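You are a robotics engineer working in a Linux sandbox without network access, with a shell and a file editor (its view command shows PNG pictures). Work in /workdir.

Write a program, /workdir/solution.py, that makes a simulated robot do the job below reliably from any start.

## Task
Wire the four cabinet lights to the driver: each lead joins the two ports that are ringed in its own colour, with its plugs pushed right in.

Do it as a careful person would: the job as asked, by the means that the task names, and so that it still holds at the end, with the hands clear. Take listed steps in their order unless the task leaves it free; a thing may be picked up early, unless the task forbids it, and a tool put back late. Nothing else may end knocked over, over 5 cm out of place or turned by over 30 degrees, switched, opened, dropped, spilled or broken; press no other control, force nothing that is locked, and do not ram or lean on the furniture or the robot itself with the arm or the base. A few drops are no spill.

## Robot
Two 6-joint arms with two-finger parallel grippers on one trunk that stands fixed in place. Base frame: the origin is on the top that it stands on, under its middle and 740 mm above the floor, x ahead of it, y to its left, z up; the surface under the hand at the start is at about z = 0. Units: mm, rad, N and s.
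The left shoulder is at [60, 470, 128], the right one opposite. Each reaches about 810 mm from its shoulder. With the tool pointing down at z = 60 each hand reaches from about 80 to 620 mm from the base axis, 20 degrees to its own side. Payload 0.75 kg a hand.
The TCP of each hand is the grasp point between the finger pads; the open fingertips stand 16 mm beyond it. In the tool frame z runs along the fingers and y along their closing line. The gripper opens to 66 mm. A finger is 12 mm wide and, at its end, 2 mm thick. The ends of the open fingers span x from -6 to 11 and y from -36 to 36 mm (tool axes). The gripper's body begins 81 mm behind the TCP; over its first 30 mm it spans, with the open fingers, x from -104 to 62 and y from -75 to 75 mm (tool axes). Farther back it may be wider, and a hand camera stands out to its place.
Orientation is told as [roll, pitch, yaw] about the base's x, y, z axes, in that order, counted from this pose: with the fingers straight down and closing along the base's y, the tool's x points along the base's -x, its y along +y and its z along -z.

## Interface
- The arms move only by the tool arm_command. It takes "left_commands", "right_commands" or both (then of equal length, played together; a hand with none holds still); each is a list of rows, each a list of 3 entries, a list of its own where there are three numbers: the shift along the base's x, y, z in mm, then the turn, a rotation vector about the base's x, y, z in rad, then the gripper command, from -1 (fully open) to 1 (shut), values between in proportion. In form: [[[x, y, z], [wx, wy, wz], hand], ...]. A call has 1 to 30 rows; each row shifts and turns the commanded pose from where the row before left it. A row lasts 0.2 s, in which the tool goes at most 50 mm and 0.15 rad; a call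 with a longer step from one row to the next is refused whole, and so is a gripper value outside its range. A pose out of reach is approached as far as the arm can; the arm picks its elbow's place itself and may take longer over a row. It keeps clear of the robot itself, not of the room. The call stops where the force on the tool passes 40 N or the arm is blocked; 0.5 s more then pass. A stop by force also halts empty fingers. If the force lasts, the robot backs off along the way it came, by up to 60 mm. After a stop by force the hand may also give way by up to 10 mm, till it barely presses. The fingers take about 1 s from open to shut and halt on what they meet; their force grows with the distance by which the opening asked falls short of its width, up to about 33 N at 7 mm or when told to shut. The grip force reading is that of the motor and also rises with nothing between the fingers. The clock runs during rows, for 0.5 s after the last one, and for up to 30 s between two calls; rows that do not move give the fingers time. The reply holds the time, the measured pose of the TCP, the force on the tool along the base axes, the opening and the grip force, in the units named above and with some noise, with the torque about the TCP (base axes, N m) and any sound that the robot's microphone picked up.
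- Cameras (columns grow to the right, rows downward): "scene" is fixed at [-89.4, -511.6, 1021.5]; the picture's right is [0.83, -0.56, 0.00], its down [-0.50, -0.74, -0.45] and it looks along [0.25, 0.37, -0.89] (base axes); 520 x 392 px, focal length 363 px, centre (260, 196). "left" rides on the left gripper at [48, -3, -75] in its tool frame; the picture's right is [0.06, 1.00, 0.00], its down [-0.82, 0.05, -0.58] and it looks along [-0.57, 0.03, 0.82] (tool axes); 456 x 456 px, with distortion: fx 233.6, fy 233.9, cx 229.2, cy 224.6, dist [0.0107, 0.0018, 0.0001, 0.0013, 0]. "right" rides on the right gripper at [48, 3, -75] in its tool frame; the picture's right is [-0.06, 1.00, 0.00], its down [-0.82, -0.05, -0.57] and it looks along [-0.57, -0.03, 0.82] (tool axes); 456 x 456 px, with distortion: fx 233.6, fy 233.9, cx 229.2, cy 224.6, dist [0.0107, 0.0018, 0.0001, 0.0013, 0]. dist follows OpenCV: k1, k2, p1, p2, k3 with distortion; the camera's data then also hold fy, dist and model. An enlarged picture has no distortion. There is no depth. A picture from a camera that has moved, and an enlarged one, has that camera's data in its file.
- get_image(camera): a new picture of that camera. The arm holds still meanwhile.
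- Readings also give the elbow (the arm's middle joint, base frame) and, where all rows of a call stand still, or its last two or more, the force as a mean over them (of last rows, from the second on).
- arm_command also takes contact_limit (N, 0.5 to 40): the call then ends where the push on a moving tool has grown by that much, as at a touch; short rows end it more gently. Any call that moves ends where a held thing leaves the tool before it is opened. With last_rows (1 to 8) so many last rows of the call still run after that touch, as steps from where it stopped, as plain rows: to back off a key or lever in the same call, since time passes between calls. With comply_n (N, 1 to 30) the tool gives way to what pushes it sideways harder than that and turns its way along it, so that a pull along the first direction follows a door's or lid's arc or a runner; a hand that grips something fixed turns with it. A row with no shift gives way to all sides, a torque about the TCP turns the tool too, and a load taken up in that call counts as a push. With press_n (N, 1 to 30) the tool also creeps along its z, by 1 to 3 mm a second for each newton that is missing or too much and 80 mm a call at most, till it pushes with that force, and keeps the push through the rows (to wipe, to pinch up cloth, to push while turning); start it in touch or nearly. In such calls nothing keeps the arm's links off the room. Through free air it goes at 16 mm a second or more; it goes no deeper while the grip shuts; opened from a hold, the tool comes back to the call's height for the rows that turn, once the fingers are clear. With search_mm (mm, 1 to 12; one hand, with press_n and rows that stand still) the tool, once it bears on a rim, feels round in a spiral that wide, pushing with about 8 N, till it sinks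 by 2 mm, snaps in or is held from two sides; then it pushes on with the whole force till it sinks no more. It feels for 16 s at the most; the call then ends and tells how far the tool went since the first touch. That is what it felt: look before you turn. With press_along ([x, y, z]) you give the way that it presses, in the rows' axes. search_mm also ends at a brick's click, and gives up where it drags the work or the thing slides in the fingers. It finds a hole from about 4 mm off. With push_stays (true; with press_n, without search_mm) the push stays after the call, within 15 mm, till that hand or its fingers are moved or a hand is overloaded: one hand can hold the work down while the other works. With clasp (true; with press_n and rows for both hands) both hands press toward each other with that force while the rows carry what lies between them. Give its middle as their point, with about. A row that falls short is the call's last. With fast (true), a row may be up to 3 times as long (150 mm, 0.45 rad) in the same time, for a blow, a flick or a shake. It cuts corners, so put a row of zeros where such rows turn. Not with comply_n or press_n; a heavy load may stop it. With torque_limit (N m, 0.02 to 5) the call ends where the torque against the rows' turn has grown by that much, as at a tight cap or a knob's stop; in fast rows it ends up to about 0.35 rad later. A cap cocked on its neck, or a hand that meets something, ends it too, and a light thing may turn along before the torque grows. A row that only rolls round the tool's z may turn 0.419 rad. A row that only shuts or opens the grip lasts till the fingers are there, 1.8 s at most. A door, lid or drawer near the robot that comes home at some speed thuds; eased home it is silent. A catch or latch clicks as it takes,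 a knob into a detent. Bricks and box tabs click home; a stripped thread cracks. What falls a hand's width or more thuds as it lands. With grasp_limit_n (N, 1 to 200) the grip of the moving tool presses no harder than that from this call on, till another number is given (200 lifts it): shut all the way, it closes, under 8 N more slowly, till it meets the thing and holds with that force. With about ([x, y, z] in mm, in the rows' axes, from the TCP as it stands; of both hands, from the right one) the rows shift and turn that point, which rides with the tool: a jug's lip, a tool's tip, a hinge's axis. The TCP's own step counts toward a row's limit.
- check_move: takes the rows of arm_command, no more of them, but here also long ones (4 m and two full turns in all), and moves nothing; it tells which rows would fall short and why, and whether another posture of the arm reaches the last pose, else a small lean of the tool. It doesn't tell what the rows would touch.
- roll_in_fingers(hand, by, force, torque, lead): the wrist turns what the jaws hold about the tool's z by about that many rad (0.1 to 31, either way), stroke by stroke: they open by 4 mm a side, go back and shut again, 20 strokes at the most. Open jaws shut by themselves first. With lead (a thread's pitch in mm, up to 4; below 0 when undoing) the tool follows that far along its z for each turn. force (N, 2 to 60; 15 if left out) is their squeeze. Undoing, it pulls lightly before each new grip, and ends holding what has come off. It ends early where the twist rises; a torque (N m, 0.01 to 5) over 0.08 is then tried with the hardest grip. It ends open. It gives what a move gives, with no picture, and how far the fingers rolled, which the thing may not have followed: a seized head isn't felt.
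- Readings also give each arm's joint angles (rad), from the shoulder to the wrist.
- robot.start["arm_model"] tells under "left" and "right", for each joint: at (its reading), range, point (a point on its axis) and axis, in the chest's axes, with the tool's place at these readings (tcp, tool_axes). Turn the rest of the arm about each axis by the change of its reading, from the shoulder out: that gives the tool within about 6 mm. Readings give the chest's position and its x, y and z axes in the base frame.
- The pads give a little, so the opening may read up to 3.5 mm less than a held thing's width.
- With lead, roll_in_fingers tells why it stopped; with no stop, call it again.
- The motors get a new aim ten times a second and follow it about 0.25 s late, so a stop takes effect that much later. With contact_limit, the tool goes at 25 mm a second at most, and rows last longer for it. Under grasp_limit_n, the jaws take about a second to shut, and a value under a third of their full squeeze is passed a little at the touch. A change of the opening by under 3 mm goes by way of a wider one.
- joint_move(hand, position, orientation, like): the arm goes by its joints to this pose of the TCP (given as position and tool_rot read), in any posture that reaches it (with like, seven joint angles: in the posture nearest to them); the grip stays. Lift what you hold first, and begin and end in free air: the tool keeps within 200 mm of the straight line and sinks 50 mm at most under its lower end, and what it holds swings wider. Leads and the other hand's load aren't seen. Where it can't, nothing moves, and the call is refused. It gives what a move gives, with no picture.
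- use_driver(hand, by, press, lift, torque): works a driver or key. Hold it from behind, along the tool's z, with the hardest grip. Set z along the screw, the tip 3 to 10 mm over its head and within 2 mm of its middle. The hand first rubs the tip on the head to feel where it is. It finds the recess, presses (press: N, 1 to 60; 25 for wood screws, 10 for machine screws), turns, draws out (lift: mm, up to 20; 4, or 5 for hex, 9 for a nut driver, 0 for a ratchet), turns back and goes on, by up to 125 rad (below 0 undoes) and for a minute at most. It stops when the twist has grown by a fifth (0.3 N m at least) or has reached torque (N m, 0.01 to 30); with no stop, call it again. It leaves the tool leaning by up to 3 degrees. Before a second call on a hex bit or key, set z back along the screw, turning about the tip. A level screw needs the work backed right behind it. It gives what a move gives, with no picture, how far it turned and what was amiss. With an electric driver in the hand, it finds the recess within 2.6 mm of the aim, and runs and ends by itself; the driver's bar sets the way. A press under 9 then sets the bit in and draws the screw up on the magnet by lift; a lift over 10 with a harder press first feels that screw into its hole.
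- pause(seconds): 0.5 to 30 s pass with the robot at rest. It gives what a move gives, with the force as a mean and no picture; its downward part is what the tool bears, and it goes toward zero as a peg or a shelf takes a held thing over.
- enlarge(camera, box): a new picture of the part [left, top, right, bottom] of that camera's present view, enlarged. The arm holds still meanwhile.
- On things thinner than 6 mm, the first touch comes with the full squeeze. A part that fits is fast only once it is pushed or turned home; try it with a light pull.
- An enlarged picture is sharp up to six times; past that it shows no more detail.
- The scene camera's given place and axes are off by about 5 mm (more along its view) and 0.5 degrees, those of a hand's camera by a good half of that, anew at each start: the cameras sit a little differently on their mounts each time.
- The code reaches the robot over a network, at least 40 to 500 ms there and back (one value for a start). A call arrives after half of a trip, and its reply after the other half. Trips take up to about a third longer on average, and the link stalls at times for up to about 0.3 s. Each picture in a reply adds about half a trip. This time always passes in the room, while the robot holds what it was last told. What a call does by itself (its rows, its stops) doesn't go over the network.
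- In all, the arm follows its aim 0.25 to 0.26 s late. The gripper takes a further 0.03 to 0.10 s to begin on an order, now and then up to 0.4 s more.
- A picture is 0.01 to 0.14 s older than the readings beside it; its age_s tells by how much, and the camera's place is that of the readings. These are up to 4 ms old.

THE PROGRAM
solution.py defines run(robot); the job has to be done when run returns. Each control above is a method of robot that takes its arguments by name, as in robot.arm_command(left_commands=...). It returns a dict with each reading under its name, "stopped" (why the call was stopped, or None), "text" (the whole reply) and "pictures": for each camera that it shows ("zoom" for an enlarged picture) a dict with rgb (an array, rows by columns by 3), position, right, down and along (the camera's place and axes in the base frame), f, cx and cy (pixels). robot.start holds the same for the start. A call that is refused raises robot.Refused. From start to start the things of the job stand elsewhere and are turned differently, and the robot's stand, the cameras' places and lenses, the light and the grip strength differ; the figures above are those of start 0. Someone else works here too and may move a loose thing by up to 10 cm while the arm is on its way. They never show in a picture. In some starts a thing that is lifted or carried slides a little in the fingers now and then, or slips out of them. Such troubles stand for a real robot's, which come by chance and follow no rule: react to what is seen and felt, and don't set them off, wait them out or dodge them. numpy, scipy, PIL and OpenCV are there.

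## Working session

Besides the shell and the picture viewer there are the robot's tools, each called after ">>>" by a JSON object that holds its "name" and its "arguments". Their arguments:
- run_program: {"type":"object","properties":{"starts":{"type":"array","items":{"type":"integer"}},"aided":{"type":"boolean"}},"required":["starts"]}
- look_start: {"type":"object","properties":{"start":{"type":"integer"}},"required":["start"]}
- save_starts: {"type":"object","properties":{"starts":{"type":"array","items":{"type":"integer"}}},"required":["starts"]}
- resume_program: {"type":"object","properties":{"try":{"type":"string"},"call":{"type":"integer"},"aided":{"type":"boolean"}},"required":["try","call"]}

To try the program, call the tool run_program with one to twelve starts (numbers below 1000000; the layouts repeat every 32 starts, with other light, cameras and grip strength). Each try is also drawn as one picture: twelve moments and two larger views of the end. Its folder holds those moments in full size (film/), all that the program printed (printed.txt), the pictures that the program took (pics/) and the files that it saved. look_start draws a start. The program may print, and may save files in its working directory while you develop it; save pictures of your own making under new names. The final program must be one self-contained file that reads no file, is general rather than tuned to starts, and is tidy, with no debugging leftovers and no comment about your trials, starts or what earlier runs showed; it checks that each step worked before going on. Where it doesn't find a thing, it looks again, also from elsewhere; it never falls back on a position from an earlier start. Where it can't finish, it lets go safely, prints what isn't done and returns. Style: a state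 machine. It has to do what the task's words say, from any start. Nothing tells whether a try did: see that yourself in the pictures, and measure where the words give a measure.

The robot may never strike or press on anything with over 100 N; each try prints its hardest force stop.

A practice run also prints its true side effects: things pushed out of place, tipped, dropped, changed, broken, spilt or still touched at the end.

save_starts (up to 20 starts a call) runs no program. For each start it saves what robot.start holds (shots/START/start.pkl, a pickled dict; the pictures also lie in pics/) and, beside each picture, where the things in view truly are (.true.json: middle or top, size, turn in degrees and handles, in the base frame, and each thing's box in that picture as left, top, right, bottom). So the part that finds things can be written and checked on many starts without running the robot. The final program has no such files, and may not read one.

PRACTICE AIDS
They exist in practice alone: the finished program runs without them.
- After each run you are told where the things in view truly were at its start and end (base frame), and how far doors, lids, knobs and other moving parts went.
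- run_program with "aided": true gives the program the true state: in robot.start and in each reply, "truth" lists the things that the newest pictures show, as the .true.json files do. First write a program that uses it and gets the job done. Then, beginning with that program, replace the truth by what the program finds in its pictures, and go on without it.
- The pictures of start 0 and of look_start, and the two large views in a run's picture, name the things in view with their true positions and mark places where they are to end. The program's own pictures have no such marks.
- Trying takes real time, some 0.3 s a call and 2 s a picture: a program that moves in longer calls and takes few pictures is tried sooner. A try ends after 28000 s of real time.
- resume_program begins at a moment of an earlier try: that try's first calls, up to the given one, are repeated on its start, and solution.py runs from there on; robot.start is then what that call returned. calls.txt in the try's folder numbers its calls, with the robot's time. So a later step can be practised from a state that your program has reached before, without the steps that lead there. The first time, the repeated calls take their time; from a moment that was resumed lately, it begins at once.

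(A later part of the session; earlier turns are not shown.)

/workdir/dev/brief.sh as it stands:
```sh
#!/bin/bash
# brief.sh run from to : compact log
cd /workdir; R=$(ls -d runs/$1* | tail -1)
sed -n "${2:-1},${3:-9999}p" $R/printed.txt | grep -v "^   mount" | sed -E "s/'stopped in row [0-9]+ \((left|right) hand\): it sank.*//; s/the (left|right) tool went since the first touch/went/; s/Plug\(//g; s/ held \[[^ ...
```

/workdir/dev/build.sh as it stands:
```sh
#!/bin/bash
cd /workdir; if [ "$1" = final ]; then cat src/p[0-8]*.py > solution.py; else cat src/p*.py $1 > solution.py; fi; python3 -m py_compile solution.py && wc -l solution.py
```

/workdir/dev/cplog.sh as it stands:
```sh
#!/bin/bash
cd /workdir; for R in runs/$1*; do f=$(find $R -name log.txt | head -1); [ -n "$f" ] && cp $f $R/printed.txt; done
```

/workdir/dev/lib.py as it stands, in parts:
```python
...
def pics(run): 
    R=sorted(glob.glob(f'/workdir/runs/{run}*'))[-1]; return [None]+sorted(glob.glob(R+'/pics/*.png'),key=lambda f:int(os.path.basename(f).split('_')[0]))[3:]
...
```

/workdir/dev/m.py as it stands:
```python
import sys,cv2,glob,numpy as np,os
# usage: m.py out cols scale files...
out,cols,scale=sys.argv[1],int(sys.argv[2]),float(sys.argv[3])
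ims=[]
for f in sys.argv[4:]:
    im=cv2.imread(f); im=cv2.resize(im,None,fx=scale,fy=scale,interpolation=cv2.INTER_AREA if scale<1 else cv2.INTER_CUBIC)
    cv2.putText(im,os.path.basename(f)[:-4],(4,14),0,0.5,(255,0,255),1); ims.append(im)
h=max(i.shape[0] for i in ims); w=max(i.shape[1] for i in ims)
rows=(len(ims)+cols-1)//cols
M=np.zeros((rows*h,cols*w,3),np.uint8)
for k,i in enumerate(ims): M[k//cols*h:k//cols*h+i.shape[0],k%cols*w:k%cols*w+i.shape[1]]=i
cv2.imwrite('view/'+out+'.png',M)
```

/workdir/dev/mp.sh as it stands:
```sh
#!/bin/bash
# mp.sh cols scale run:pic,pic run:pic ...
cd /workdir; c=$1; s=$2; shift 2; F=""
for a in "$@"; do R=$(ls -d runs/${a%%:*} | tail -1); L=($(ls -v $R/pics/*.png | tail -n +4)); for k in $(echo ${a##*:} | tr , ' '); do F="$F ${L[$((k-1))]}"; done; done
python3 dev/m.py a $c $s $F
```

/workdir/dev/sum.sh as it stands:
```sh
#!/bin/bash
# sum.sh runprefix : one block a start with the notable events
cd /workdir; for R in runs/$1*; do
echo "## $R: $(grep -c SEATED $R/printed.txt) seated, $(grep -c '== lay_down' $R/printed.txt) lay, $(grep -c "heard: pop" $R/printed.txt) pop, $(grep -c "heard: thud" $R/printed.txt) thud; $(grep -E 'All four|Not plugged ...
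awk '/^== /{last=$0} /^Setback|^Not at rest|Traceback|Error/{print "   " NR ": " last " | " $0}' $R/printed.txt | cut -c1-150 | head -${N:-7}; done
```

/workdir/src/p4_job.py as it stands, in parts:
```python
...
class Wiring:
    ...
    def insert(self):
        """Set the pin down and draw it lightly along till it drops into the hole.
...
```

View /workdir/view/a.png

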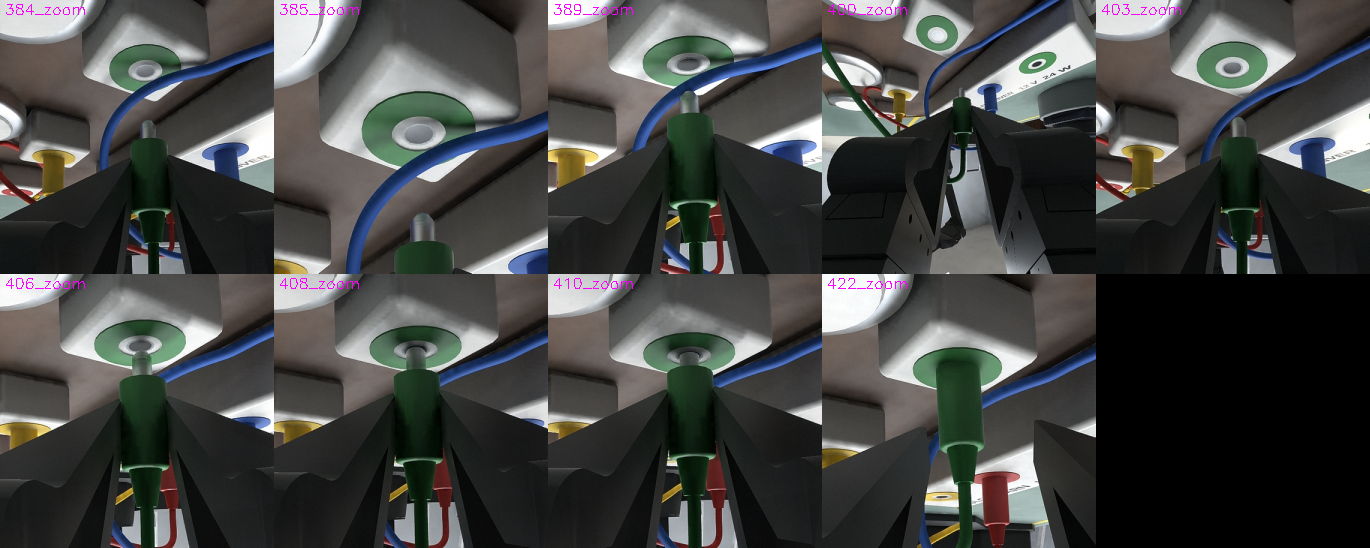

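```bash
cd /workdir; dev/build.sh; tail -5 solution.py | cut -c1-100
```

```text
1843 solution.py
_wrap(Wiring, 'push_home', before=lambda w, s: print('      from', s[0]))

_wrap(Arm, 'relax', lambda r, a, w: print('      relax', a.pos, 'F', a.upward_force))
_wrap(Arm, 'set_gap', lambda r, a, g, *k: g == PICK_GAP - 3 and print('      opened', a.pos, 'F', a.
_wrap(globals(), 'cable_beside', lambda r, *a: print('   cable', r))
```

>>> {"name": "run_program", "arguments": {"starts": [224,228,235,238,239,240,241,242,243,244,245,250]}}

```text
start 224: the program ran to its end; ended at 994 s after 670 calls; force stops 0; side effects: none; picture: runs/034_start224/film.png
truly, at the start (base frame, mm): red light lead middle [321.0, 550.0, 3.0]; red barrel plug middle [315.0, 446.0, 7.0], turned -53.0 degrees; red barrel plug middle [356.0, 454.0, 7.0], turned -165.0 degrees; yellow light lead middle [242.0, 593.0, 3.0]; yellow barrel plug middle [217.0, 475.0, 6.0], turned -10.0 degrees; yellow barrel plug middle [278.0, 514.0, 6.0], turned 179.0 degrees; green light lead middle [437.0, -457.0, 3.0]; green barrel plug middle [416.0, -356.0, 7.0], turned -170.0 degrees; green barrel plug middle [458.0, -356.0, 7.0], turned -27.0 degrees; blue light lead middle [285.0, -461.0, 3.0]; cabinet light panel middle [251.0, 49.0, 21.0], turned -108.0 degrees
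truly, at the end (base frame, mm): red light lead middle [299.0, 122.0, 64.0]; red barrel plug middle [208.0, 89.0, 55.0], turned -90.0 degrees; red barrel plug middle [317.0, 185.0, 46.0], turned 19.0 degrees; yellow light lead middle [301.0, 90.0, 73.0]; yellow barrel plug middle [225.0, 136.0, 55.0], turned -79.0 degrees; yellow barrel plug middle [285.0, 90.0, 46.0], turned -135.0 degrees; green light lead middle [219.0, 49.0, 97.0]; green barrel plug middle [177.0, -6.0, 54.0], turned -32.0 degrees; green barrel plug middle [254.0, -5.0, 46.0], turned -62.0 degrees; blue light lead middle [236.0, -5.0, 75.0]; blue barrel plug middle [223.0, -100.0, 46.0], turned 82.0 degrees; cabinet light panel middle [252.0, 48.0, 21.0], turned -108.0 degrees
All four lights are wired.

start 228: the program ran to its end; ended at 737 s after 561 calls; force stops 0; side effects: none; picture: runs/034_start228/film.png
truly, at the start (base frame, mm): red light lead middle [321.0, 570.0, 3.0]; red barrel plug middle [301.0, 469.0, 7.0], turned -123.0 degrees; red barrel plug middle [343.0, 470.0, 7.0], turned -167.0 degrees; yellow light lead middle [248.0, 570.0, 3.0]; yellow barrel plug middle [218.0, 471.0, 7.0], turned -16.0 degrees; yellow barrel plug middle [259.0, 467.0, 7.0], turned -172.0 degrees; green light lead middle [306.0, -472.0, 3.0]; green barrel plug middle [333.0, -373.0, 7.0], turned 162.0 degrees; green barrel plug middle [370.0, -392.0, 7.0], turned -47.0 degrees; blue light lead middle [251.0, -504.0, 4.0]; blue barrel plug middle [223.0, -404.0, 6.0], turned -176.0 degrees; blue barrel plug middle [265.0, -402.0, 6.0], turned -176.0 degrees; cabinet light panel middle [283.0, -5.0, 21.0], turned -103.0 degrees
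truly, at the end (base frame, mm): red light lead middle [265.0, 102.0, 74.0]; red barrel plug middle [235.0, 31.0, 54.0], turned -105.0 degrees; red barrel plug middle [334.0, 138.0, 47.0], turned -141.0 degrees; yellow light lead middle [282.0, 57.0, 73.0]; yellow barrel plug middle [246.0, 80.0, 54.0], turned -136.0 degrees; yellow barrel plug middle [312.0, 40.0, 46.0], turned -165.0 degrees; green light lead middle [273.0, -21.0, 112.0]; green barrel plug middle [213.0, -66.0, 54.0], turned -114.0 degrees; green barrel plug middle [290.0, -58.0, 46.0], turned -54.0 degrees; blue light lead middle [286.0, -57.0, 74.0]; blue barrel plug middle [268.0, -156.0, 46.0], turned -19.0 degrees; blue barrel plug middle [224.0, -18.0, 54.0], turned -71.0 degrees
All four lights are wired.

start 235: the program ran to its end; ended at 1087 s after 746 calls; force stops 0; side effects: none; picture: runs/034_start235/film.png
truly, at the start (base frame, mm): red light lead middle [454.0, 523.0, 4.0]; red barrel plug middle [460.0, 421.0, 6.0], turned -163.0 degrees; yellow light lead middle [403.0, 502.0, 3.0]; yellow barrel plug middle [346.0, 416.0, 7.0], turned -43.0 degrees; yellow barrel plug middle [386.0, 399.0, 7.0], turned 164.0 degrees; green light lead middle [606.0, -482.0, 3.0]; green barrel plug middle [540.0, -403.0, 7.0], turned -142.0 degrees; green barrel plug middle [577.0, -383.0, 7.0], turned 1.0 degrees; blue light lead middle [376.0, -524.0, 3.0]; blue barrel plug middle [330.0, -431.0, 7.0], turned -29.0 degrees; blue barrel plug middle [371.0, -421.0, 7.0], turned 2.0 degrees; cabinet light panel middle [407.0, -33.0, 21.0], turned -71.0 degrees
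truly, at the end (base frame, mm): red light lead middle [362.0, 40.0, 63.0]; red barrel plug middle [348.0, -27.0, 54.0], turned -91.0 degrees; yellow light lead middle [418.0, 27.0, 66.0]; yellow barrel plug middle [409.0, 20.0, 47.0], turned -115.0 degrees; green light lead middle [444.0, -100.0, 53.0]; green barrel plug middle [441.0, -75.0, 46.0], turned -91.0 degrees; green barrel plug middle [380.0, -122.0, 55.0], turned 61.0 degrees; blue light lead middle [429.0, -106.0, 63.0]; blue barrel plug middle [474.0, -170.0, 46.0], turned -7.0 degrees; blue barrel plug middle [364.0, -75.0, 54.0], turned -90.0 degrees; folded green work t-shirt middle [292.0, 768.0, 29.0], turned -89.0 degrees; cabinet light panel middle [407.0, -34.0, 21.0], turned -71.0 degrees; folded green work t-shirt middle [299.0, 771.0, 9.0], turned -91.0 degrees
All four lights are wired.

start 238: the program ran to its end; ended at 665 s after 542 calls; force stops 0; side effects: none; picture: runs/034_start238/film.png
truly, at the start (base frame, mm): red light lead middle [361.0, 562.0, 3.0]; red barrel plug middle [339.0, 462.0, 7.0], turned -124.0 degrees; red barrel plug middle [381.0, 461.0, 7.0], turned -169.0 degrees; yellow light lead middle [267.0, 550.0, 3.0]; yellow barrel plug middle [242.0, 450.0, 7.0], turned -13.0 degrees; yellow barrel plug middle [284.0, 448.0, 7.0], turned -169.0 degrees; green light lead middle [404.0, -436.0, 3.0]; green barrel plug middle [442.0, -341.0, 7.0], turned 156.0 degrees; green barrel plug middle [478.0, -364.0, 7.0], turned -61.0 degrees; blue light lead middle [262.0, -455.0, 3.0]; cabinet light panel middle [259.0, -12.0, 21.0], turned -73.0 degrees
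truly, at the end (base frame, mm): red light lead middle [220.0, 64.0, 63.0]; red barrel plug middle [201.0, -5.0, 54.0], turned -94.0 degrees; red barrel plug middle [236.0, 137.0, 47.0], turned -89.0 degrees; yellow light lead middle [240.0, 5.0, 124.0]; yellow barrel plug middle [187.0, 43.0, 54.0], turned -64.0 degrees; yellow barrel plug middle [264.0, 40.0, 46.0], turned -112.0 degrees; green light lead middle [306.0, -67.0, 75.0]; green barrel plug middle [292.0, -56.0, 46.0], turned -23.0 degrees; green barrel plug middle [229.0, -101.0, 54.0], turned -147.0 degrees; blue light lead middle [281.0, -88.0, 64.0]; blue barrel plug middle [320.0, -152.0, 46.0], turned -5.0 degrees; blue barrel plug middle [214.0, -53.0, 55.0], turned -84.0 degrees
All four lights are wired.

start 239: the program ran to its end; ended at 1017 s after 686 calls; force stops 0; side effects: none; picture: runs/034_start239/film.png
truly, at the start (base frame, mm): red light lead middle [413.0, 490.0, 3.0]; red barrel plug middle [392.0, 390.0, 7.0], turned -124.0 degrees; red barrel plug middle [434.0, 390.0, 7.0], turned -168.0 degrees; yellow light lead middle [325.0, 522.0, 3.0]; yellow barrel plug middle [299.0, 422.0, 7.0], turned -14.0 degrees; yellow barrel plug middle [341.0, 420.0, 7.0], turned -170.0 degrees; green light lead middle [515.0, -522.0, 3.0]; green barrel plug middle [437.0, -455.0, 7.0], turned -132.0 degrees; green barrel plug middle [470.0, -429.0, 7.0], turned 10.0 degrees; blue light lead middle [256.0, -507.0, 3.0]; blue barrel plug middle [273.0, -405.0, 7.0], turned -65.0 degrees; blue barrel plug middle [313.0, -421.0, 7.0], turned -34.0 degrees; cabinet light panel middle [300.0, -30.0, 21.0], turned -93.0 degrees
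truly, at the end (base frame, mm): red light lead middle [283.0, 64.0, 63.0]; red barrel plug middle [248.0, -3.0, 54.0], turned -87.0 degrees; red barrel plug middle [326.0, 119.0, 46.0], turned -128.0 degrees; yellow light lead middle [336.0, 28.0, 73.0]; yellow barrel plug middle [250.0, 46.0, 56.0], turned -52.0 degrees; yellow barrel plug middle [322.0, 19.0, 46.0], turned -126.0 degrees; green light lead middle [255.0, -51.0, 67.0]; green barrel plug middle [243.0, -103.0, 54.0], turned 11.0 degrees; green barrel plug middle [317.0, -81.0, 47.0], turned -12.0 degrees; blue light lead middle [248.0, -106.0, 64.0]; blue barrel plug middle [246.0, -53.0, 55.0], turned -74.0 degrees; blue barrel plug middle [313.0, -182.0, 47.0], turned -98.0 degrees; folded green work t-shirt middle [241.0, 768.0, 29.0], turned -89.0 degrees; cabinet light panel middle [300.0, -30.0, 21.0], turned -93.0 degrees
All four lights are wired.

start 240: the program ran to its end; ended at 670 s after 565 calls; force stops 0; side effects: none; picture: runs/034_start240/film.png
truly, at the start (base frame, mm): red light lead middle [540.0, 458.0, 3.0]; yellow light lead middle [441.0, 445.0, 3.0]; yellow barrel plug middle [417.0, 345.0, 7.0], turned -18.0 degrees; yellow barrel plug middle [457.0, 344.0, 7.0], turned -177.0 degrees; green light lead middle [464.0, -550.0, 3.0]; green barrel plug middle [431.0, -453.0, 7.0], turned -163.0 degrees; green barrel plug middle [473.0, -448.0, 7.0], turned -20.0 degrees; blue light lead middle [306.0, -614.0, 3.0]; blue barrel plug middle [275.0, -515.0, 7.0], turned -26.0 degrees; blue barrel plug middle [317.0, -512.0, 7.0], turned -23.0 degrees; cabinet light panel middle [394.0, -84.0, 21.0], turned -97.0 degrees
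truly, at the end (base frame, mm): red light lead middle [420.0, -31.0, 84.0]; red barrel plug middle [343.0, -52.0, 55.0], turned -84.0 degrees; yellow light lead middle [381.0, -18.0, 77.0]; green light lead middle [419.0, -130.0, 83.0]; green barrel plug middle [331.0, -151.0, 54.0], turned -114.0 degrees; green barrel plug middle [406.0, -135.0, 46.0], turned -70.0 degrees; blue light lead middle [408.0, -138.0, 77.0]; blue barrel plug middle [394.0, -235.0, 47.0], turned -36.0 degrees; blue barrel plug middle [337.0, -102.0, 54.0], turned -102.0 degrees; folded green work t-shirt middle [291.0, 718.0, 29.0], turned -89.0 degrees; cabinet light panel middle [393.0, -83.0, 21.0], turned -97.0 degrees; folded green work t-shirt middle [298.0, 721.0, 9.0], turned -91.0 degrees
All four lights are wired.

start 241: the program ran to its end; ended at 717 s after 585 calls; force stops 0; side effects: none; picture: runs/034_start241/film.png
truly, at the start (base frame, mm): red light lead middle [349.0, 602.0, 3.0]; red barrel plug middle [328.0, 501.0, 7.0], turned -124.0 degrees; red barrel plug middle [370.0, 501.0, 7.0], turned -168.0 degrees; yellow light lead middle [236.0, 552.0, 3.0]; yellow barrel plug middle [264.0, 453.0, 7.0], turned -163.0 degrees; green light lead middle [399.0, -486.0, 3.0]; blue light lead middle [244.0, -456.0, 3.0]; blue barrel plug middle [245.0, -353.0, 7.0], turned -56.0 degrees; blue barrel plug middle [286.0, -362.0, 7.0], turned -25.0 degrees; cabinet light panel middle [276.0, 92.0, 21.0], turned -80.0 degrees
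truly, at the end (base frame, mm): red light lead middle [255.0, 173.0, 65.0]; red barrel plug middle [219.0, 106.0, 54.0], turned -106.0 degrees; red barrel plug middle [270.0, 242.0, 46.0], turned -71.0 degrees; yellow light lead middle [281.0, 154.0, 62.0]; yellow barrel plug middle [286.0, 143.0, 46.0], turned -136.0 degrees; green light lead middle [308.0, 32.0, 61.0]; green barrel plug middle [303.0, 45.0, 46.0], turned -79.0 degrees; green barrel plug middle [235.0, 8.0, 55.0], turned 55.0 degrees; blue light lead middle [294.0, 42.0, 71.0]; blue barrel plug middle [320.0, -54.0, 46.0], turned -18.0 degrees; blue barrel plug middle [227.0, 57.0, 54.0], turned -82.0 degrees; cabinet light panel middle [276.0, 91.0, 21.0], turned -80.0 degrees
All four lights are wired.

start 242: the program ran to its end; ended at 1542 s after 1047 calls; force stops 0; side effects: none; picture: runs/034_start242/film.png
truly, at the start (base frame, mm): red light lead middle [444.0, 557.0, 3.0]; red barrel plug middle [411.0, 459.0, 7.0], turned -131.0 degrees; red barrel plug middle [453.0, 454.0, 7.0], turned -175.0 degrees; yellow light lead middle [335.0, 546.0, 3.0]; yellow barrel plug middle [326.0, 443.0, 7.0], turned -4.0 degrees; yellow barrel plug middle [367.0, 448.0, 7.0], turned -160.0 degrees; green light lead middle [486.0, -555.0, 3.0]; green barrel plug middle [446.0, -460.0, 7.0], turned -158.0 degrees; green barrel plug middle [487.0, -452.0, 7.0], turned -24.0 degrees; blue light lead middle [366.0, -505.0, 3.0]; blue barrel plug middle [361.0, -402.0, 7.0], turned -53.0 degrees; blue barrel plug middle [402.0, -409.0, 7.0], turned -22.0 degrees; cabinet light panel middle [356.0, 45.0, 21.0], turned -84.0 degrees
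truly, at the end (base frame, mm): red light lead middle [306.0, 142.0, 47.0]; red barrel plug middle [299.0, 63.0, 55.0], turned -91.0 degrees; red barrel plug middle [376.0, 265.0, 8.0], turned -133.0 degrees; yellow light lead middle [340.0, 158.0, 37.0]; yellow barrel plug middle [369.0, 95.0, 46.0], turned -155.0 degrees; yellow barrel plug middle [308.0, 313.0, 7.0], turned 176.0 degrees; green light lead middle [391.0, -6.0, 69.0]; green barrel plug middle [309.0, -36.0, 54.0], turned -103.0 degrees; green barrel plug middle [379.0, -4.0, 47.0], turned -57.0 degrees; blue light lead middle [371.0, -43.0, 63.0]; blue barrel plug middle [304.0, 13.0, 54.0], turned -91.0 degrees; blue barrel plug middle [389.0, -104.0, 46.0], turned -150.0 degrees; cabinet light panel middle [355.0, 44.0, 21.0], turned -84.0 degrees; folded green work t-shirt middle [292.0, 768.0, 29.0], turned -89.0 degrees; folded green work t-shirt middle [299.0, 771.0, 9.0], turned -91.0 degrees
Not plugged in: yellow at the driver, red at the light

start 243: the program ran to its end; ended at 664 s after 552 calls; force stops 2, the hardest at 40 N; side effects: none; picture: runs/034_start243/film.png
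truly, at the start (base frame, mm): red light lead middle [461.0, 572.0, 3.0]; red barrel plug middle [393.0, 495.0, 7.0], turned -153.0 degrees; red barrel plug middle [429.0, 474.0, 7.0], turned 162.0 degrees; yellow light lead middle [312.0, 539.0, 3.0]; yellow barrel plug middle [282.0, 441.0, 7.0], turned -16.0 degrees; yellow barrel plug middle [324.0, 437.0, 7.0], turned -172.0 degrees; green light lead middle [371.0, -503.0, 3.0]; green barrel plug middle [359.0, -400.0, 7.0], turned -7.0 degrees; blue light lead middle [277.0, -466.0, 3.0]; blue barrel plug middle [281.0, -364.0, 7.0], turned -4.0 degrees; cabinet light panel middle [298.0, 35.0, 21.0], turned -77.0 degrees
truly, at the end (base frame, mm): red light lead middle [299.0, 86.0, 67.0]; red barrel plug middle [283.0, 185.0, 46.0], turned -132.0 degrees; red barrel plug middle [240.0, 47.0, 54.0], turned -105.0 degrees; yellow light lead middle [299.0, 107.0, 68.0]; yellow barrel plug middle [305.0, 88.0, 46.0], turned -119.0 degrees; yellow barrel plug middle [228.0, 96.0, 54.0], turned -171.0 degrees; green light lead middle [338.0, 0.0, 97.0]; green barrel plug middle [263.0, -50.0, 54.0], turned -98.0 degrees; green barrel plug middle [328.0, -10.0, 46.0], turned -48.0 degrees; blue light lead middle [339.0, -14.0, 95.0]; blue barrel plug middle [351.0, -107.0, 46.0], turned -46.0 degrees; blue barrel plug middle [251.0, -1.0, 55.0], turned -86.0 degrees; cabinet light panel middle [298.0, 35.0, 21.0], turned -77.0 degrees
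All four lights are wired.

start 244: the program ran to its end; ended at 774 s after 615 calls; force stops 0; side effects: none; picture: runs/034_start244/film.png
truly, at the start (base frame, mm): red light lead middle [389.0, 593.0, 3.0]; red barrel plug middle [378.0, 491.0, 7.0], turned 174.0 degrees; yellow light lead middle [324.0, 560.0, 4.0]; yellow barrel plug middle [280.0, 466.0, 6.0], turned 144.0 degrees; green light lead middle [325.0, -446.0, 3.0]; green barrel plug middle [319.0, -343.0, 7.0], turned -178.0 degrees; green barrel plug middle [361.0, -349.0, 7.0], turned -35.0 degrees; blue light lead middle [241.0, -472.0, 3.0]; blue barrel plug middle [225.0, -370.0, 7.0], turned -47.0 degrees; blue barrel plug middle [267.0, -373.0, 7.0], turned -16.0 degrees; cabinet light panel middle [267.0, 60.0, 21.0], turned -89.0 degrees
truly, at the end (base frame, mm): red light lead middle [338.0, 102.0, 64.0]; red barrel plug middle [289.0, 44.0, 54.0], turned -115.0 degrees; red barrel plug middle [375.0, 163.0, 47.0], turned -94.0 degrees; yellow light lead middle [379.0, 80.0, 65.0]; yellow barrel plug middle [295.0, 94.0, 55.0], turned -29.0 degrees; yellow barrel plug middle [364.0, 62.0, 46.0], turned -124.0 degrees; green light lead middle [298.0, -8.0, 70.0]; green barrel plug middle [355.0, -38.0, 47.0], turned -53.0 degrees; green barrel plug middle [279.0, -56.0, 54.0], turned 140.0 degrees; blue light lead middle [353.0, -49.0, 68.0]; blue barrel plug middle [344.0, -137.0, 47.0], turned -26.0 degrees; blue barrel plug middle [284.0, -6.0, 55.0], turned -88.0 degrees; cabinet light panel middle [340.0, 14.0, 21.0], turned -96.0 degrees
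All four lights are wired.

start 245: the program ran to its end; ended at 1087 s after 765 calls; force stops 0; side effects: none; picture: runs/034_start245/film.png
truly, at the start (base frame, mm): red light lead middle [371.0, 569.0, 3.0]; red barrel plug middle [379.0, 466.0, 7.0], turned -108.0 degrees; red barrel plug middle [419.0, 478.0, 7.0], turned -152.0 degrees; yellow light lead middle [289.0, 589.0, 3.0]; yellow barrel plug middle [237.0, 500.0, 7.0], turned -29.0 degrees; yellow barrel plug middle [277.0, 487.0, 7.0], turned 175.0 degrees; green light lead middle [314.0, -506.0, 3.0]; green barrel plug middle [313.0, -403.0, 7.0], turned -179.0 degrees; green barrel plug middle [355.0, -411.0, 7.0], turned -47.0 degrees; blue light lead middle [211.0, -480.0, 3.0]; blue barrel plug middle [218.0, -377.0, 7.0], turned -60.0 degrees; blue barrel plug middle [259.0, -389.0, 7.0], turned -28.0 degrees; cabinet light panel middle [257.0, 14.0, 21.0], turned -92.0 degrees
truly, at the end (base frame, mm): red light lead middle [241.0, 104.0, 63.0]; red barrel plug middle [204.0, 40.0, 54.0], turned -95.0 degrees; red barrel plug middle [282.0, 163.0, 47.0], turned -117.0 degrees; yellow light lead middle [199.0, 53.0, 70.0]; yellow barrel plug middle [278.0, 63.0, 47.0], turned -152.0 degrees; yellow barrel plug middle [205.0, 91.0, 55.0], turned -17.0 degrees; green light lead middle [273.0, -49.0, 60.0]; green barrel plug middle [275.0, -37.0, 46.0], turned -38.0 degrees; green barrel plug middle [201.0, -60.0, 54.0], turned 24.0 degrees; blue light lead middle [256.0, -57.0, 67.0]; blue barrel plug middle [271.0, -137.0, 46.0], turned -20.0 degrees; blue barrel plug middle [202.0, -9.0, 54.0], turned -72.0 degrees
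All four lights are wired.

start 250: the program ran to its end; ended at 790 s after 593 calls; force stops 0; side effects: none; picture: runs/034_start250/film.png
truly, at the start (base frame, mm): red light lead middle [447.0, 520.0, 3.0]; red barrel plug middle [470.0, 420.0, 7.0], turned -99.0 degrees; red barrel plug middle [508.0, 438.0, 7.0], turned -144.0 degrees; yellow light lead middle [303.0, 497.0, 3.0]; yellow barrel plug middle [267.0, 400.0, 7.0], turned -19.0 degrees; yellow barrel plug middle [309.0, 394.0, 7.0], turned -176.0 degrees; green light lead middle [342.0, -507.0, 3.0]; green barrel plug middle [368.0, -405.0, 7.0], turned -58.0 degrees; green barrel plug middle [403.0, -428.0, 7.0], turned -69.0 degrees; blue light lead middle [262.0, -552.0, 3.0]; cabinet light panel middle [307.0, -58.0, 21.0], turned -81.0 degrees
truly, at the end (base frame, mm): red light lead middle [240.0, 30.0, 60.0]; red barrel plug middle [251.0, -42.0, 54.0], turned -102.0 degrees; red barrel plug middle [304.0, 91.0, 47.0], turned -88.0 degrees; yellow light lead middle [251.0, -47.0, 76.0]; yellow barrel plug middle [319.0, -7.0, 46.0], turned -137.0 degrees; yellow barrel plug middle [243.0, 8.0, 56.0], turned -34.0 degrees; green light lead middle [286.0, -104.0, 103.0]; green barrel plug middle [266.0, -141.0, 54.0], turned 33.0 degrees; green barrel plug middle [334.0, -106.0, 46.0], turned 166.0 degrees; blue light lead middle [311.0, -154.0, 121.0]; blue barrel plug middle [349.0, -204.0, 47.0], turned -42.0 degrees; blue barrel plug middle [258.0, -92.0, 55.0], turned -90.0 degrees; cabinet light panel middle [308.0, -59.0, 21.0], turned -81.0 degrees; folded green work t-shirt middle [241.0, 768.0, 29.0], turned -89.0 degrees
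All four lights are wired.
```

```bash
cd /workdir; dev/cplog.sh 034; N=14 dev/sum.sh 034; grep -c "== brush" runs/034*/printed.txt
```

```text
## runs/034_start224: 8 seated, 2 lay, 0 pop, 0 thud; All four lights are wired.
   270: == find t588 pic124 right blue 7 | Setback: the right hand finds no blue plug that it can take
## runs/034_start228: 8 seated, 0 lay, 0 pop, 0 thud; All four lights are wired.
## runs/034_start235: 10 seated, 0 lay, 0 pop, 0 thud; All four lights are wired.
   184: == brush t409 pic89 right green 6 | Setback: the green plug didn't go in
## runs/034_start238: 8 seated, 0 lay, 0 pop, 0 thud; All four lights are wired.
## runs/034_start239: 8 seated, 1 lay, 0 pop, 0 thud; All four lights are wired.
   120: == align t248 pic52 right blue 2 | Setback: the blue port can't be made out
   215: == brush t439 pic91 right green 6 | Setback: the green plug didn't go in
## runs/034_start240: 8 seated, 0 lay, 0 pop, 0 thud; All four lights are wired.
## runs/034_start241: 9 seated, 0 lay, 0 pop, 0 thud; All four lights are wired.
   178: == brush t334 pic89 right green 6 | Setback: the green plug didn't go in
## runs/034_start242: 6 seated, 0 lay, 0 pop, 0 thud; Not plugged in: yellow at the driver, red at the light
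   284: == brush t494 pic134 right blue 7 | Setback: the blue plug didn't go in
   330: == find t558 pic151 left yellow 0 | Setback: the left hand finds no yellow plug that it can take
   369: == find t614 pic170 right yellow 0 | Setback: the right hand finds no yellow plug that it can take
   385: == approach t781 pic255 left yellow 0 | Setback: the yellow plug isn't where it was
   414: == find t804 pic259 left yellow 0 | Setback: the left hand finds no yellow plug that it can take
   453: == find t955 pic325 right yellow 0 | Setback: the right hand finds no yellow plug that it can take
   469: == approach t1131 pic413 left yellow 0 | Setback: the yellow plug isn't where it was
   497: == approach t1249 pic462 right yellow 0 | Setback: the yellow plug isn't where it was
   506: == find t1265 pic466 right yellow 0 | Setback: the right hand finds no yellow plug that it can take
   522: == approach t1314 pic485 left yellow 0 | Setback: the yellow plug isn't where it was
   545: == grasp t1362 pic495 left yellow 0 | Setback: the yellow plug isn't where it was
   555: == approach t1396 pic507 left yellow 0 | Setback: the yellow plug isn't where it was
   579: == approach t1510 pic557 left yellow 0 | Setback: the yellow plug isn't where it was
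## runs/034_start243: 10 seated, 0 lay, 0 pop, 0 thud; All four lights are wired.
## runs/034_start244: 9 seated, 0 lay, 0 pop, 0 thud; All four lights are wired.
## runs/034_start245: 8 seated, 0 lay, 0 pop, 0 thud; All four lights are wired.
   190: == brush t446 pic100 right green 6 | Setback: the green plug didn't go in
## runs/034_start250: 9 seated, 0 lay, 0 pop, 0 thud; All four lights are wired.
runs/034_start224/printed.txt:0
runs/034_start228/printed.txt:0
runs/034_start235/printed.txt:1
runs/034_start238/printed.txt:0
runs/034_start239/printed.txt:1
runs/034_start240/printed.txt:0
runs/034_start241/printed.txt:1
runs/034_start242/printed.txt:1
runs/034_start243/printed.txt:0
runs/034_start244/printed.txt:0
runs/034_start245/printed.txt:3
runs/034_start250/printed.txt:0
```

```bash
cd /workdir; grep -E "^== " runs/034_start242/printed.txt | awk '{printf "%s/%s/%s%s ", $2,$3,substr($5,1,1),$7} END{print ""}' | fold -w 200; for s in 239 250; do grep -nE "examine 0|SEATED yellow|== (regrip|revisit|inspect|finish)|== (push|align).*yellow 0" runs/034_start$s/printed.txt | cut -c1-110; done
```

```text
start/t0/lNone survey/t8/lNone choose/t13/lNone find/t13/l1 approach/t18/l1 grasp/t28/l1 carry/t38/l1 align/t47/l1 insert/t62/l1 push/t65/l1 release/t74/l1 survey/t79/l1 choose/t86/l1 find/t86/l5 appr
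oach/t90/l5 grasp/t112/l5 carry/t123/l5 align/t134/l5 insert/t146/l5 push/t151/l5 release/t162/l5 survey/t167/l5 choose/t173/l5 survey/t180/r2 choose/t185/r2 find/t185/r2 approach/t191/r2 grasp/t200/r
2 carry/t208/r2 align/t217/r2 insert/t231/r2 push/t236/r2 release/t244/r2 survey/t250/r2 choose/t257/r2 find/t257/r6 approach/t262/r6 grasp/t276/r6 carry/t286/r6 align/t296/r6 insert/t308/r6 push/t316
/r6 release/t328/r6 survey/t334/r6 choose/t340/r6 find/t340/r3 approach/t343/r3 grasp/t354/r3 carry/t367/r3 align/t375/r3 insert/t380/r3 push/t387/r3 release/t394/r3 survey/t400/r3 choose/t407/r3 find
/t407/r7 approach/t409/r7 grasp/t424/r7 carry/t436/r7 align/t442/r7 insert/t458/r7 brush/t494/r7 recover/t496/r7 carry/t498/r7 align/t504/r7 insert/t518/r7 push/t524/r7 release/t534/r7 survey/t539/r7 
choose/t546/r7 survey/t553/l0 choose/t558/l0 find/t558/l0 recover/t591/l0 survey/t591/l0 choose/t602/l0 survey/t609/r0 choose/t614/r0 find/t614/r0 recover/t751/r0 survey/t751/r0 choose/t757/r0 survey/
t763/l0 choose/t767/l0 find/t767/l0 approach/t781/l0 recover/t795/l0 survey/t799/l0 choose/t804/l0 find/t804/l0 recover/t940/l0 survey/t940/l0 choose/t946/l0 survey/t950/r0 choose/t955/r0 find/t955/r0
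 recover/t1100/r0 survey/t1100/r0 choose/t1107/r0 survey/t1112/l0 choose/t1117/l0 find/t1117/l0 approach/t1131/l0 recover/t1145/l0 survey/t1150/l0 choose/t1154/l0 survey/t1162/r0 choose/t1166/r0 find/
t1166/r0 approach/t1249/r0 recover/t1259/r0 survey/t1261/r0 choose/t1265/r0 find/t1265/r0 recover/t1275/r0 survey/t1275/r0 choose/t1284/r0 survey/t1291/l0 choose/t1296/l0 find/t1296/l0 approach/t1314/
l0 recover/t1329/l0 survey/t1333/l0 choose/t1340/l0 find/t1340/l0 approach/t1344/l0 grasp/t1362/l0 recover/t1374/l0 survey/t1380/l0 choose/t1386/l0 find/t1386/l0 approach/t1396/l0 recover/t1407/l0 sur
vey/t1412/l0 choose/t1417/l0 find/t1417/l0 approach/t1510/l0 recover/t1524/l0 finish/t1530/l0 
82:    SEATED yellow off along 1.1 across -0.4 h -11.0
377:== align t802 pic167 left yellow 0
385:== push t819 pic173 left yellow 0
395:    SEATED yellow off along -3.6 across -0.0 h -10.7
398:    examine 0 pic174 q0.46 0.00 
446:== inspect t924 pic195 left red 4
448:    examine 0 pic198 q0.56 None 
453:    examine 0 pic204 q0.56 None 
457:    examine 0 pic209 q0.56 None 
460:    examine 0 pic213 q0.56 None 
475:    examine 0 pic233 q0.43 0.00 
484:== finish t1006 pic245 right red 4
98:    SEATED yellow off along 0.3 across 0.4 h -10.4
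315:== align t580 pic148 left yellow 0
325:== push t597 pic156 left yellow 0
350:    SEATED yellow off along 3.0 across 1.7 h -9.5
353:    examine 0 pic157 None None 
409:== regrip t717 pic181 left red 4
431:== inspect t746 pic188 left red 4
433:    examine 0 pic191 q0.56 0.00 
454:== finish t781 pic216 right red 4
```

```bash
cd /workdir; W=170 dev/brief.sh 034_start242 322 420; dev/mp.sh 4 0.8 034_start242:151,152,153,154,155,156,157,158,159,160,161,162
```

```text
== choose t558 pic151 left yellow 0
== find t558 pic151 left yellow 0
 spot yellow []
 spot yellow []
 spot yellow [[305 -234 -42] brg 88 dip 14 q0.75 m0.08)]
Setback: the left hand finds no yellow plug that it can take
== recover t591 pic166 left yellow 0
== survey t591 pic166 left yellow 0
 panel (array([329.3, 37.4, -8]), -84, 'yrbgrygb')
== choose t602 pic168 left yellow 0
== survey t609 pic168 right yellow 0
 panel (array([362.4, 32 , -6]), -82, 'yrbgrygb')
== choose t614 pic170 right yellow 0
== find t614 pic170 right yellow 0
 spot yellow []
 spot yellow []
 spot yellow []
 spot yellow []
 spot yellow []
 spot yellow []
 spot yellow []
 spot yellow []
 spot yellow []
 spot yellow []
 examine 0 pic230 q0.69 None EMPTY
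 examine 0 pic233 q0.67 None EMPTY
 examine 0 pic236 q0.69 None EMPTY
 examine 0 pic239 q0.70 None EMPTY
Setback: the right hand finds no yellow plug that it can take
== recover t751 pic239 right yellow 0
== survey t751 pic239 right yellow 0
 panel (array([362.4, 29.2, -4 ]), -82, 'yrbgrygb')
== choose t757 pic241 right yellow 0
== survey t763 pic241 left yellow 0
 panel (array([342.5, 28.8, 11]), -83, 'yrbgrygb')
== choose t767 pic243 left yellow 0
== find t767 pic243 left yellow 0
 spot yellow []
 spot yellow [[284 317 -4] brg 90 dip 5 q0.79 m0.15)]
== approach t781 pic255 left yellow 0
Setback: the yellow plug isn't where it was
== recover t795 pic257 left yellow 0
== survey t799 pic257 left yellow 0
 panel (array([330 , 36.7, -8]), -84, 'yrbgrygb')
== choose t804 pic259 left yellow 0
== find t804 pic259 left yellow 0
 spot yellow []
 spot yellow []
 spot yellow []
 spot yellow []
 spot yellow []
 spot yellow []
 spot yellow []
 spot yellow []
 spot yellow []
 spot yellow []
 examine 0 pic321 q0.78 inf EMPTY
Setback: the left hand finds no yellow plug that it can take
== recover t940 pic321 left yellow 0
== survey t940 pic321 left yellow 0
 panel (array([342.9, 29.3, 11]), -83, 'yrbgrygb')
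== choose t946 pic323 left yellow 0
== survey t950 pic323 right yellow 0
```

View /workdir/view/a.png

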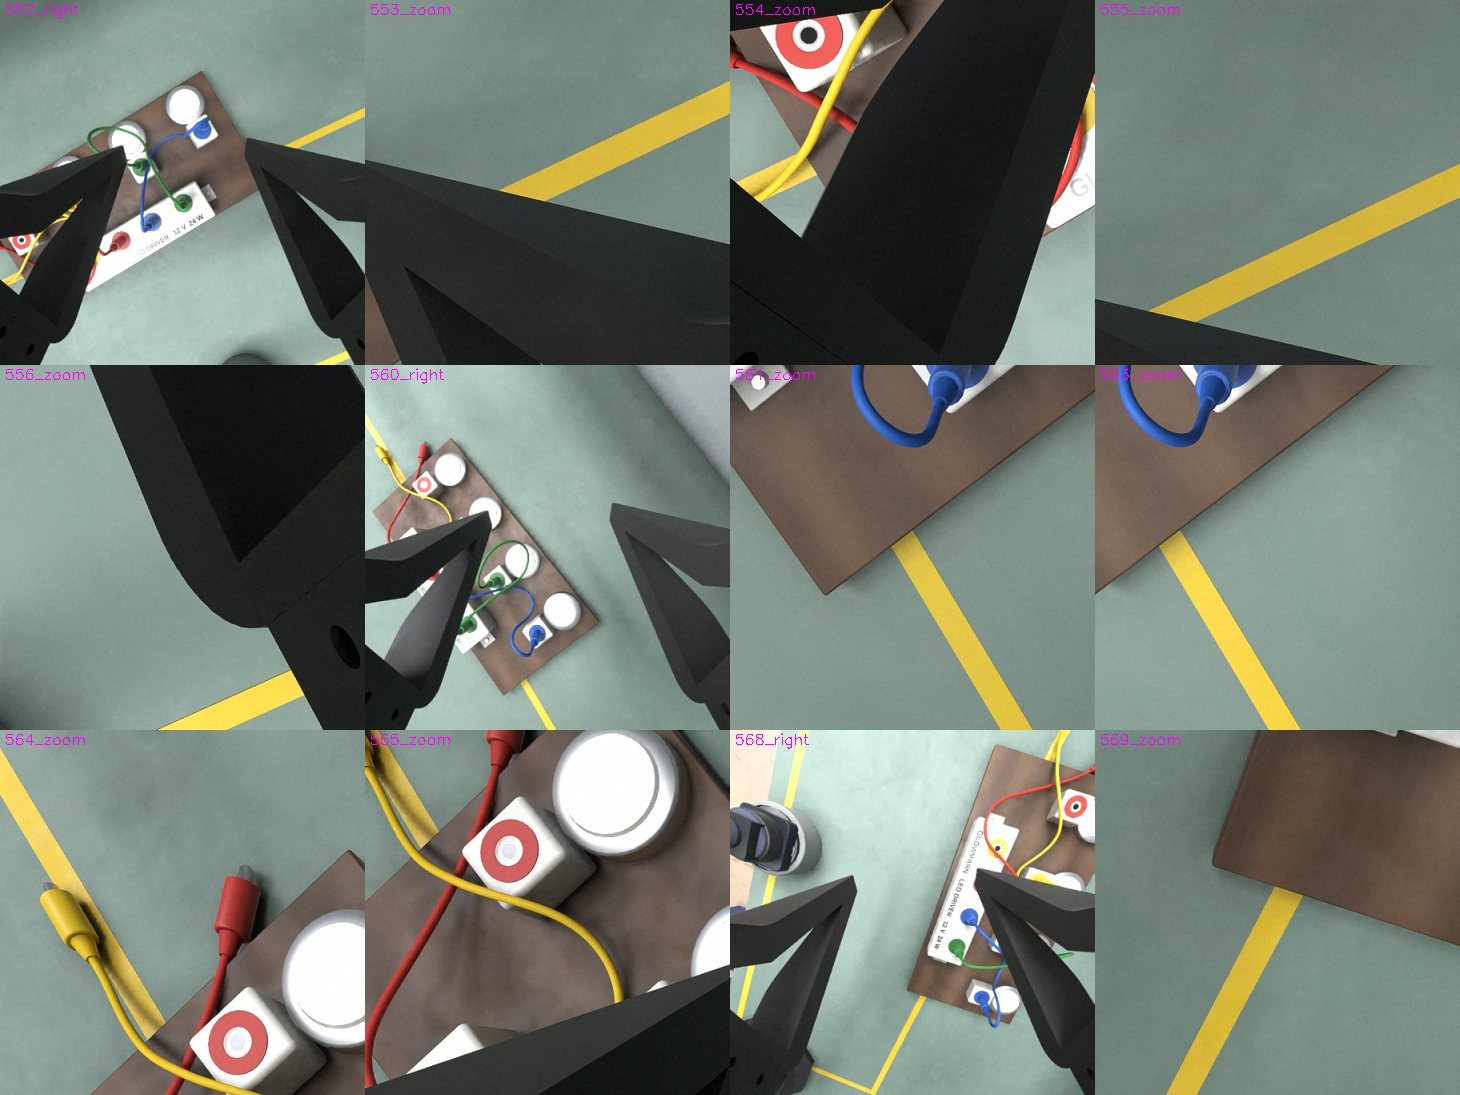

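```bash
cd /workdir; R=runs/034_start242; awk '$4=="get_image"||$4=="enlarge"{print $1,$2,$4}' $R/calls.txt | awk '($2>555&&$2<592)||($2>765&&$2<800)||($2>1300&&$2<1410)' | tr '\n' ';'; echo; W=170 dev/brief.sh 034_start242 455 600 | grep -v "spot yellow \[\]"
```

```text
470 557.9 get_image;473 561.1 get_image;474 561.3 enlarge;475 564.0 enlarge;476 567.1 enlarge;479 571.1 get_image;480 571.4 enlarge;481 574.5 enlarge;482 576.5 enlarge;483 578.8 enlarge;487 591.2 get_image;488 591.4 enlarge;596 767.3 get_image;599 770.1 get_image;600 770.4 enlarge;601 772.8 enlarge;602 773.8 enlarge;603 775.9 enlarge;606 781.2 get_image;607 781.4 enlarge;608 782.3 enlarge;609 783.8 enlarge;610 784.7 enlarge;613 794.7 enlarge;614 796.0 enlarge;918 1302.4 get_image;919 1302.7 enlarge;920 1304.0 enlarge;921 1305.9 enlarge;924 1313.7 get_image;925 1314.0 enlarge;926 1316.7 enlarge;927 1319.8 enlarge;930 1329.1 enlarge;931 1330.7 enlarge;936 1340.3 get_image;939 1343.7 get_image;940 1343.9 enlarge;941 1346.4 enlarge;942 1347.9 enlarge;945 1357.1 enlarge;948 1362.2 enlarge;950 1364.9 enlarge;952 1367.4 enlarge;954 1369.6 enlarge;956 1371.9 enlarge;958 1374.4 enlarge;959 1375.7 enlarge;965 1385.8 get_image;969 1395.8 get_image;970 1396.1 enlarge;974 1407.4 enlarge;975 1408.8 enlarge;
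== survey t1100 pic397 right yellow 0
 panel (array([362.5, 29 , -4]), -82, 'yrbgrygb')
== choose t1107 pic399 right yellow 0
== survey t1112 pic399 left yellow 0
 panel (array([342.9, 28.8, 12]), -83, 'yrbgrygb')
== choose t1117 pic401 left yellow 0
== find t1117 pic401 left yellow 0
 spot yellow [[283 316 -4] brg 89 dip 6 q0.74 m0.16)]
== approach t1131 pic413 left yellow 0
Setback: the yellow plug isn't where it was
== recover t1145 pic415 left yellow 0
== survey t1150 pic415 left yellow 0
 panel (array([329.7, 36.5, -8]), -84, 'yrbgrygb')
== choose t1154 pic417 left yellow 0
== survey t1162 pic417 right yellow 0
 panel (array([363 , 32.1, -6]), -82, 'yrbgrygb')
== choose t1166 pic419 right yellow 0
== find t1166 pic419 right yellow 0
 spot yellow [[326 -177 -4] brg 97 dip 24 q0.77 m0.19)]
== approach t1249 pic462 right yellow 0
Setback: the yellow plug isn't where it was
== recover t1259 pic464 right yellow 0
== survey t1261 pic464 right yellow 0
 panel (array([362.3, 28.6, -5]), -82, 'yrbgrygb')
== choose t1265 pic466 right yellow 0
== find t1265 pic466 right yellow 0
 spot yellow [[302 282 -4] brg 106 dip 3 q0.77 m0.23)]
Setback: the right hand finds no yellow plug that it can take
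== recover t1275 pic471 right yellow 0
== survey t1275 pic471 right yellow 0
 panel (array([362.4, 35 , 5]), -82, 'yrbgrygb')
== choose t1284 pic473 right yellow 0
== survey t1291 pic473 left yellow 0
 panel (array([343.1, 28.3, 13]), -83, 'yrbgrygb')
== choose t1296 pic475 left yellow 0
== find t1296 pic475 left yellow 0
 spot yellow [[299 310 5] brg 90 dip 4 q0.93 m0.08)]
== approach t1314 pic485 left yellow 0
Setback: the yellow plug isn't where it was
== recover t1329 pic487 left yellow 0
== survey t1333 pic487 left yellow 0
 panel (array([341 , 28.1, 10]), -84, 'yrbgrygb')
== choose t1340 pic489 left yellow 0
== find t1340 pic489 left yellow 0
 spot yellow [[303 307 2] brg 92 dip 7 q0.73 m0.11)]
== approach t1344 pic494 left yellow 0
 again [292 319 -13] brg 92 dip 5 q0.61 m0.13) tool [301 290 96]
 hold False [0 -27] room -8
== grasp t1362 pic495 left yellow 0
 again [295 326 -0 ] brg 93 dip 3 q0.97 m0.07) tool [290 301 19]
 hold False [0 -27] room -11
 again [295 326 0] brg 93 dip 3 q0.98 m0.07) tool [293 304 12 ]
 hold False [0 -27] room -11
 again [295 326 0] brg 93 dip 1 q0.99 m0.06) tool [294 305 12]
 hold False [0 -27] room -11
 again [295 326 0] brg 93 dip 2 q1.00 m0.06) tool [294 305 12]
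 hold False [0 -27] room -11
 again [295 326 0] brg 93 dip 2 q0.96 m0.09) tool [295 305 12]
 hold False [0 -27] room -11
Setback: the yellow plug isn't where it was
== recover t1374 pic502 left yellow 0
== survey t1380 pic502 left yellow 0
 panel (array([330.2, 36.9, -7]), -84, 'yrbgrygb')
== choose t1386 pic504 left yellow 0
== find t1386 pic504 left yellow 0
 spot yellow [[305 309 -3] brg 92 dip 14 q0.90 m0.10)]
== approach t1396 pic507 left yellow 0
Setback: the yellow plug isn't where it was
== recover t1407 pic509 left yellow 0
== survey t1412 pic509 left yellow 0
 panel (array([329.6, 38.7, -9]), -84, 'yrbgrygb')
== choose t1417 pic511 left yellow 0
== find t1417 pic511 left yellow 0
 spot yellow [[317 72 9] brg 166 dip -0 q1.00 m0.01)]
== approach t1510 pic557 left yellow 0
Setback: the yellow plug isn't where it was
== recover t1524 pic559 left yellow 0
== finish t1530 pic559 left yellow 0
Not plugged in: yellow at the driver, red at the light
```

```bash
cd /workdir; P=runs/034_start242/pics; F=""; for k in 473 474 475 476 479 480 481 606 607 608 613 614 930 931 945 956 958 959 974 975; do F="$F $(ls $P/${k}_*.png)"; done; python3 dev/m.py a 5 0.66 $F
```

```text
ls: cannot access 'runs/034_start242/pics/473_*.png': No such file or directory
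ls: cannot access 'runs/034_start242/pics/474_*.png': No such file or directory
ls: cannot access 'runs/034_start242/pics/476_*.png': No such file or directory
ls: cannot access 'runs/034_start242/pics/480_*.png': No such file or directory
ls: cannot access 'runs/034_start242/pics/481_*.png': No such file or directory
ls: cannot access 'runs/034_start242/pics/607_*.png': No such file or directory
ls: cannot access 'runs/034_start242/pics/608_*.png': No such file or directory
ls: cannot access 'runs/034_start242/pics/614_*.png': No such file or directory
ls: cannot access 'runs/034_start242/pics/930_*.png': No such file or directory
ls: cannot access 'runs/034_start242/pics/931_*.png': No such file or directory
ls: cannot access 'runs/034_start242/pics/945_*.png': No such file or directory
ls: cannot access 'runs/034_start242/pics/956_*.png': No such file or directory
ls: cannot access 'runs/034_start242/pics/959_*.png': No such file or directory
ls: cannot access 'runs/034_start242/pics/974_*.png': No such file or directory
ls: cannot access 'runs/034_start242/pics/975_*.png': No such file or directory
```

View /workdir/view/a.png

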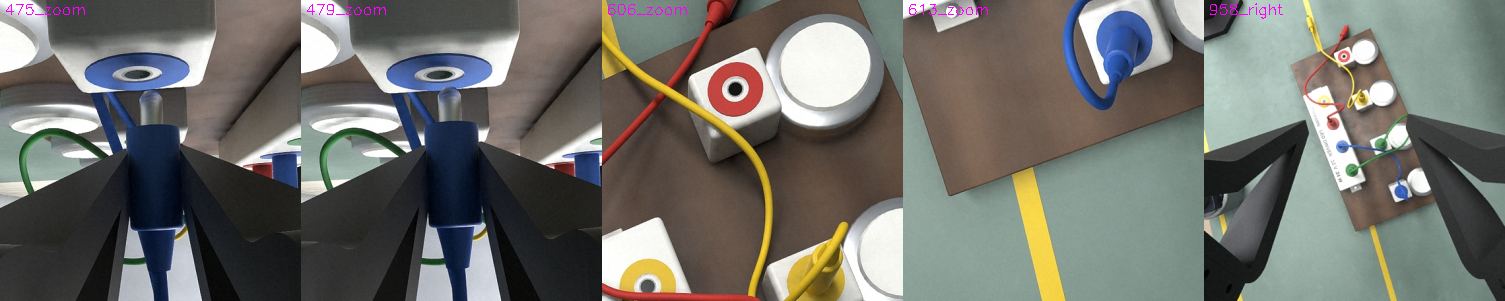

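```bash
cd /workdir; cat >> dev/lib.py <<'EOF'
def timed(run):
    R=sorted(glob.glob(f'/workdir/runs/{run}*'))[-1]
    T=[float(l.split()[1]) for l in open(R+'/calls.txt') if l.split()[-1] in('get_image','enlarge')]
    return list(zip(T,pics(run)[1:]))
EOF
cat > dev/tp.py <<'EOF'
import sys; sys.path.insert(0,'/workdir/dev')
from lib import *
run,cols,scale=sys.argv[1:4]; fs=[]
for r in sys.argv[4:]:
    a,b=map(float,r.split('-')); fs+=[f for t,f in timed(run) if a<=t<=b]
os.system('python3 /workdir/dev/m.py a %s %s %s'%(cols,scale,' '.join(fs)))
EOF
python3 dev/tp.py 034_start242 5 0.66 561-577 781-796 1329-1331 1357-1358 1371-1376 1407-1409
```

```text
(no output)
```

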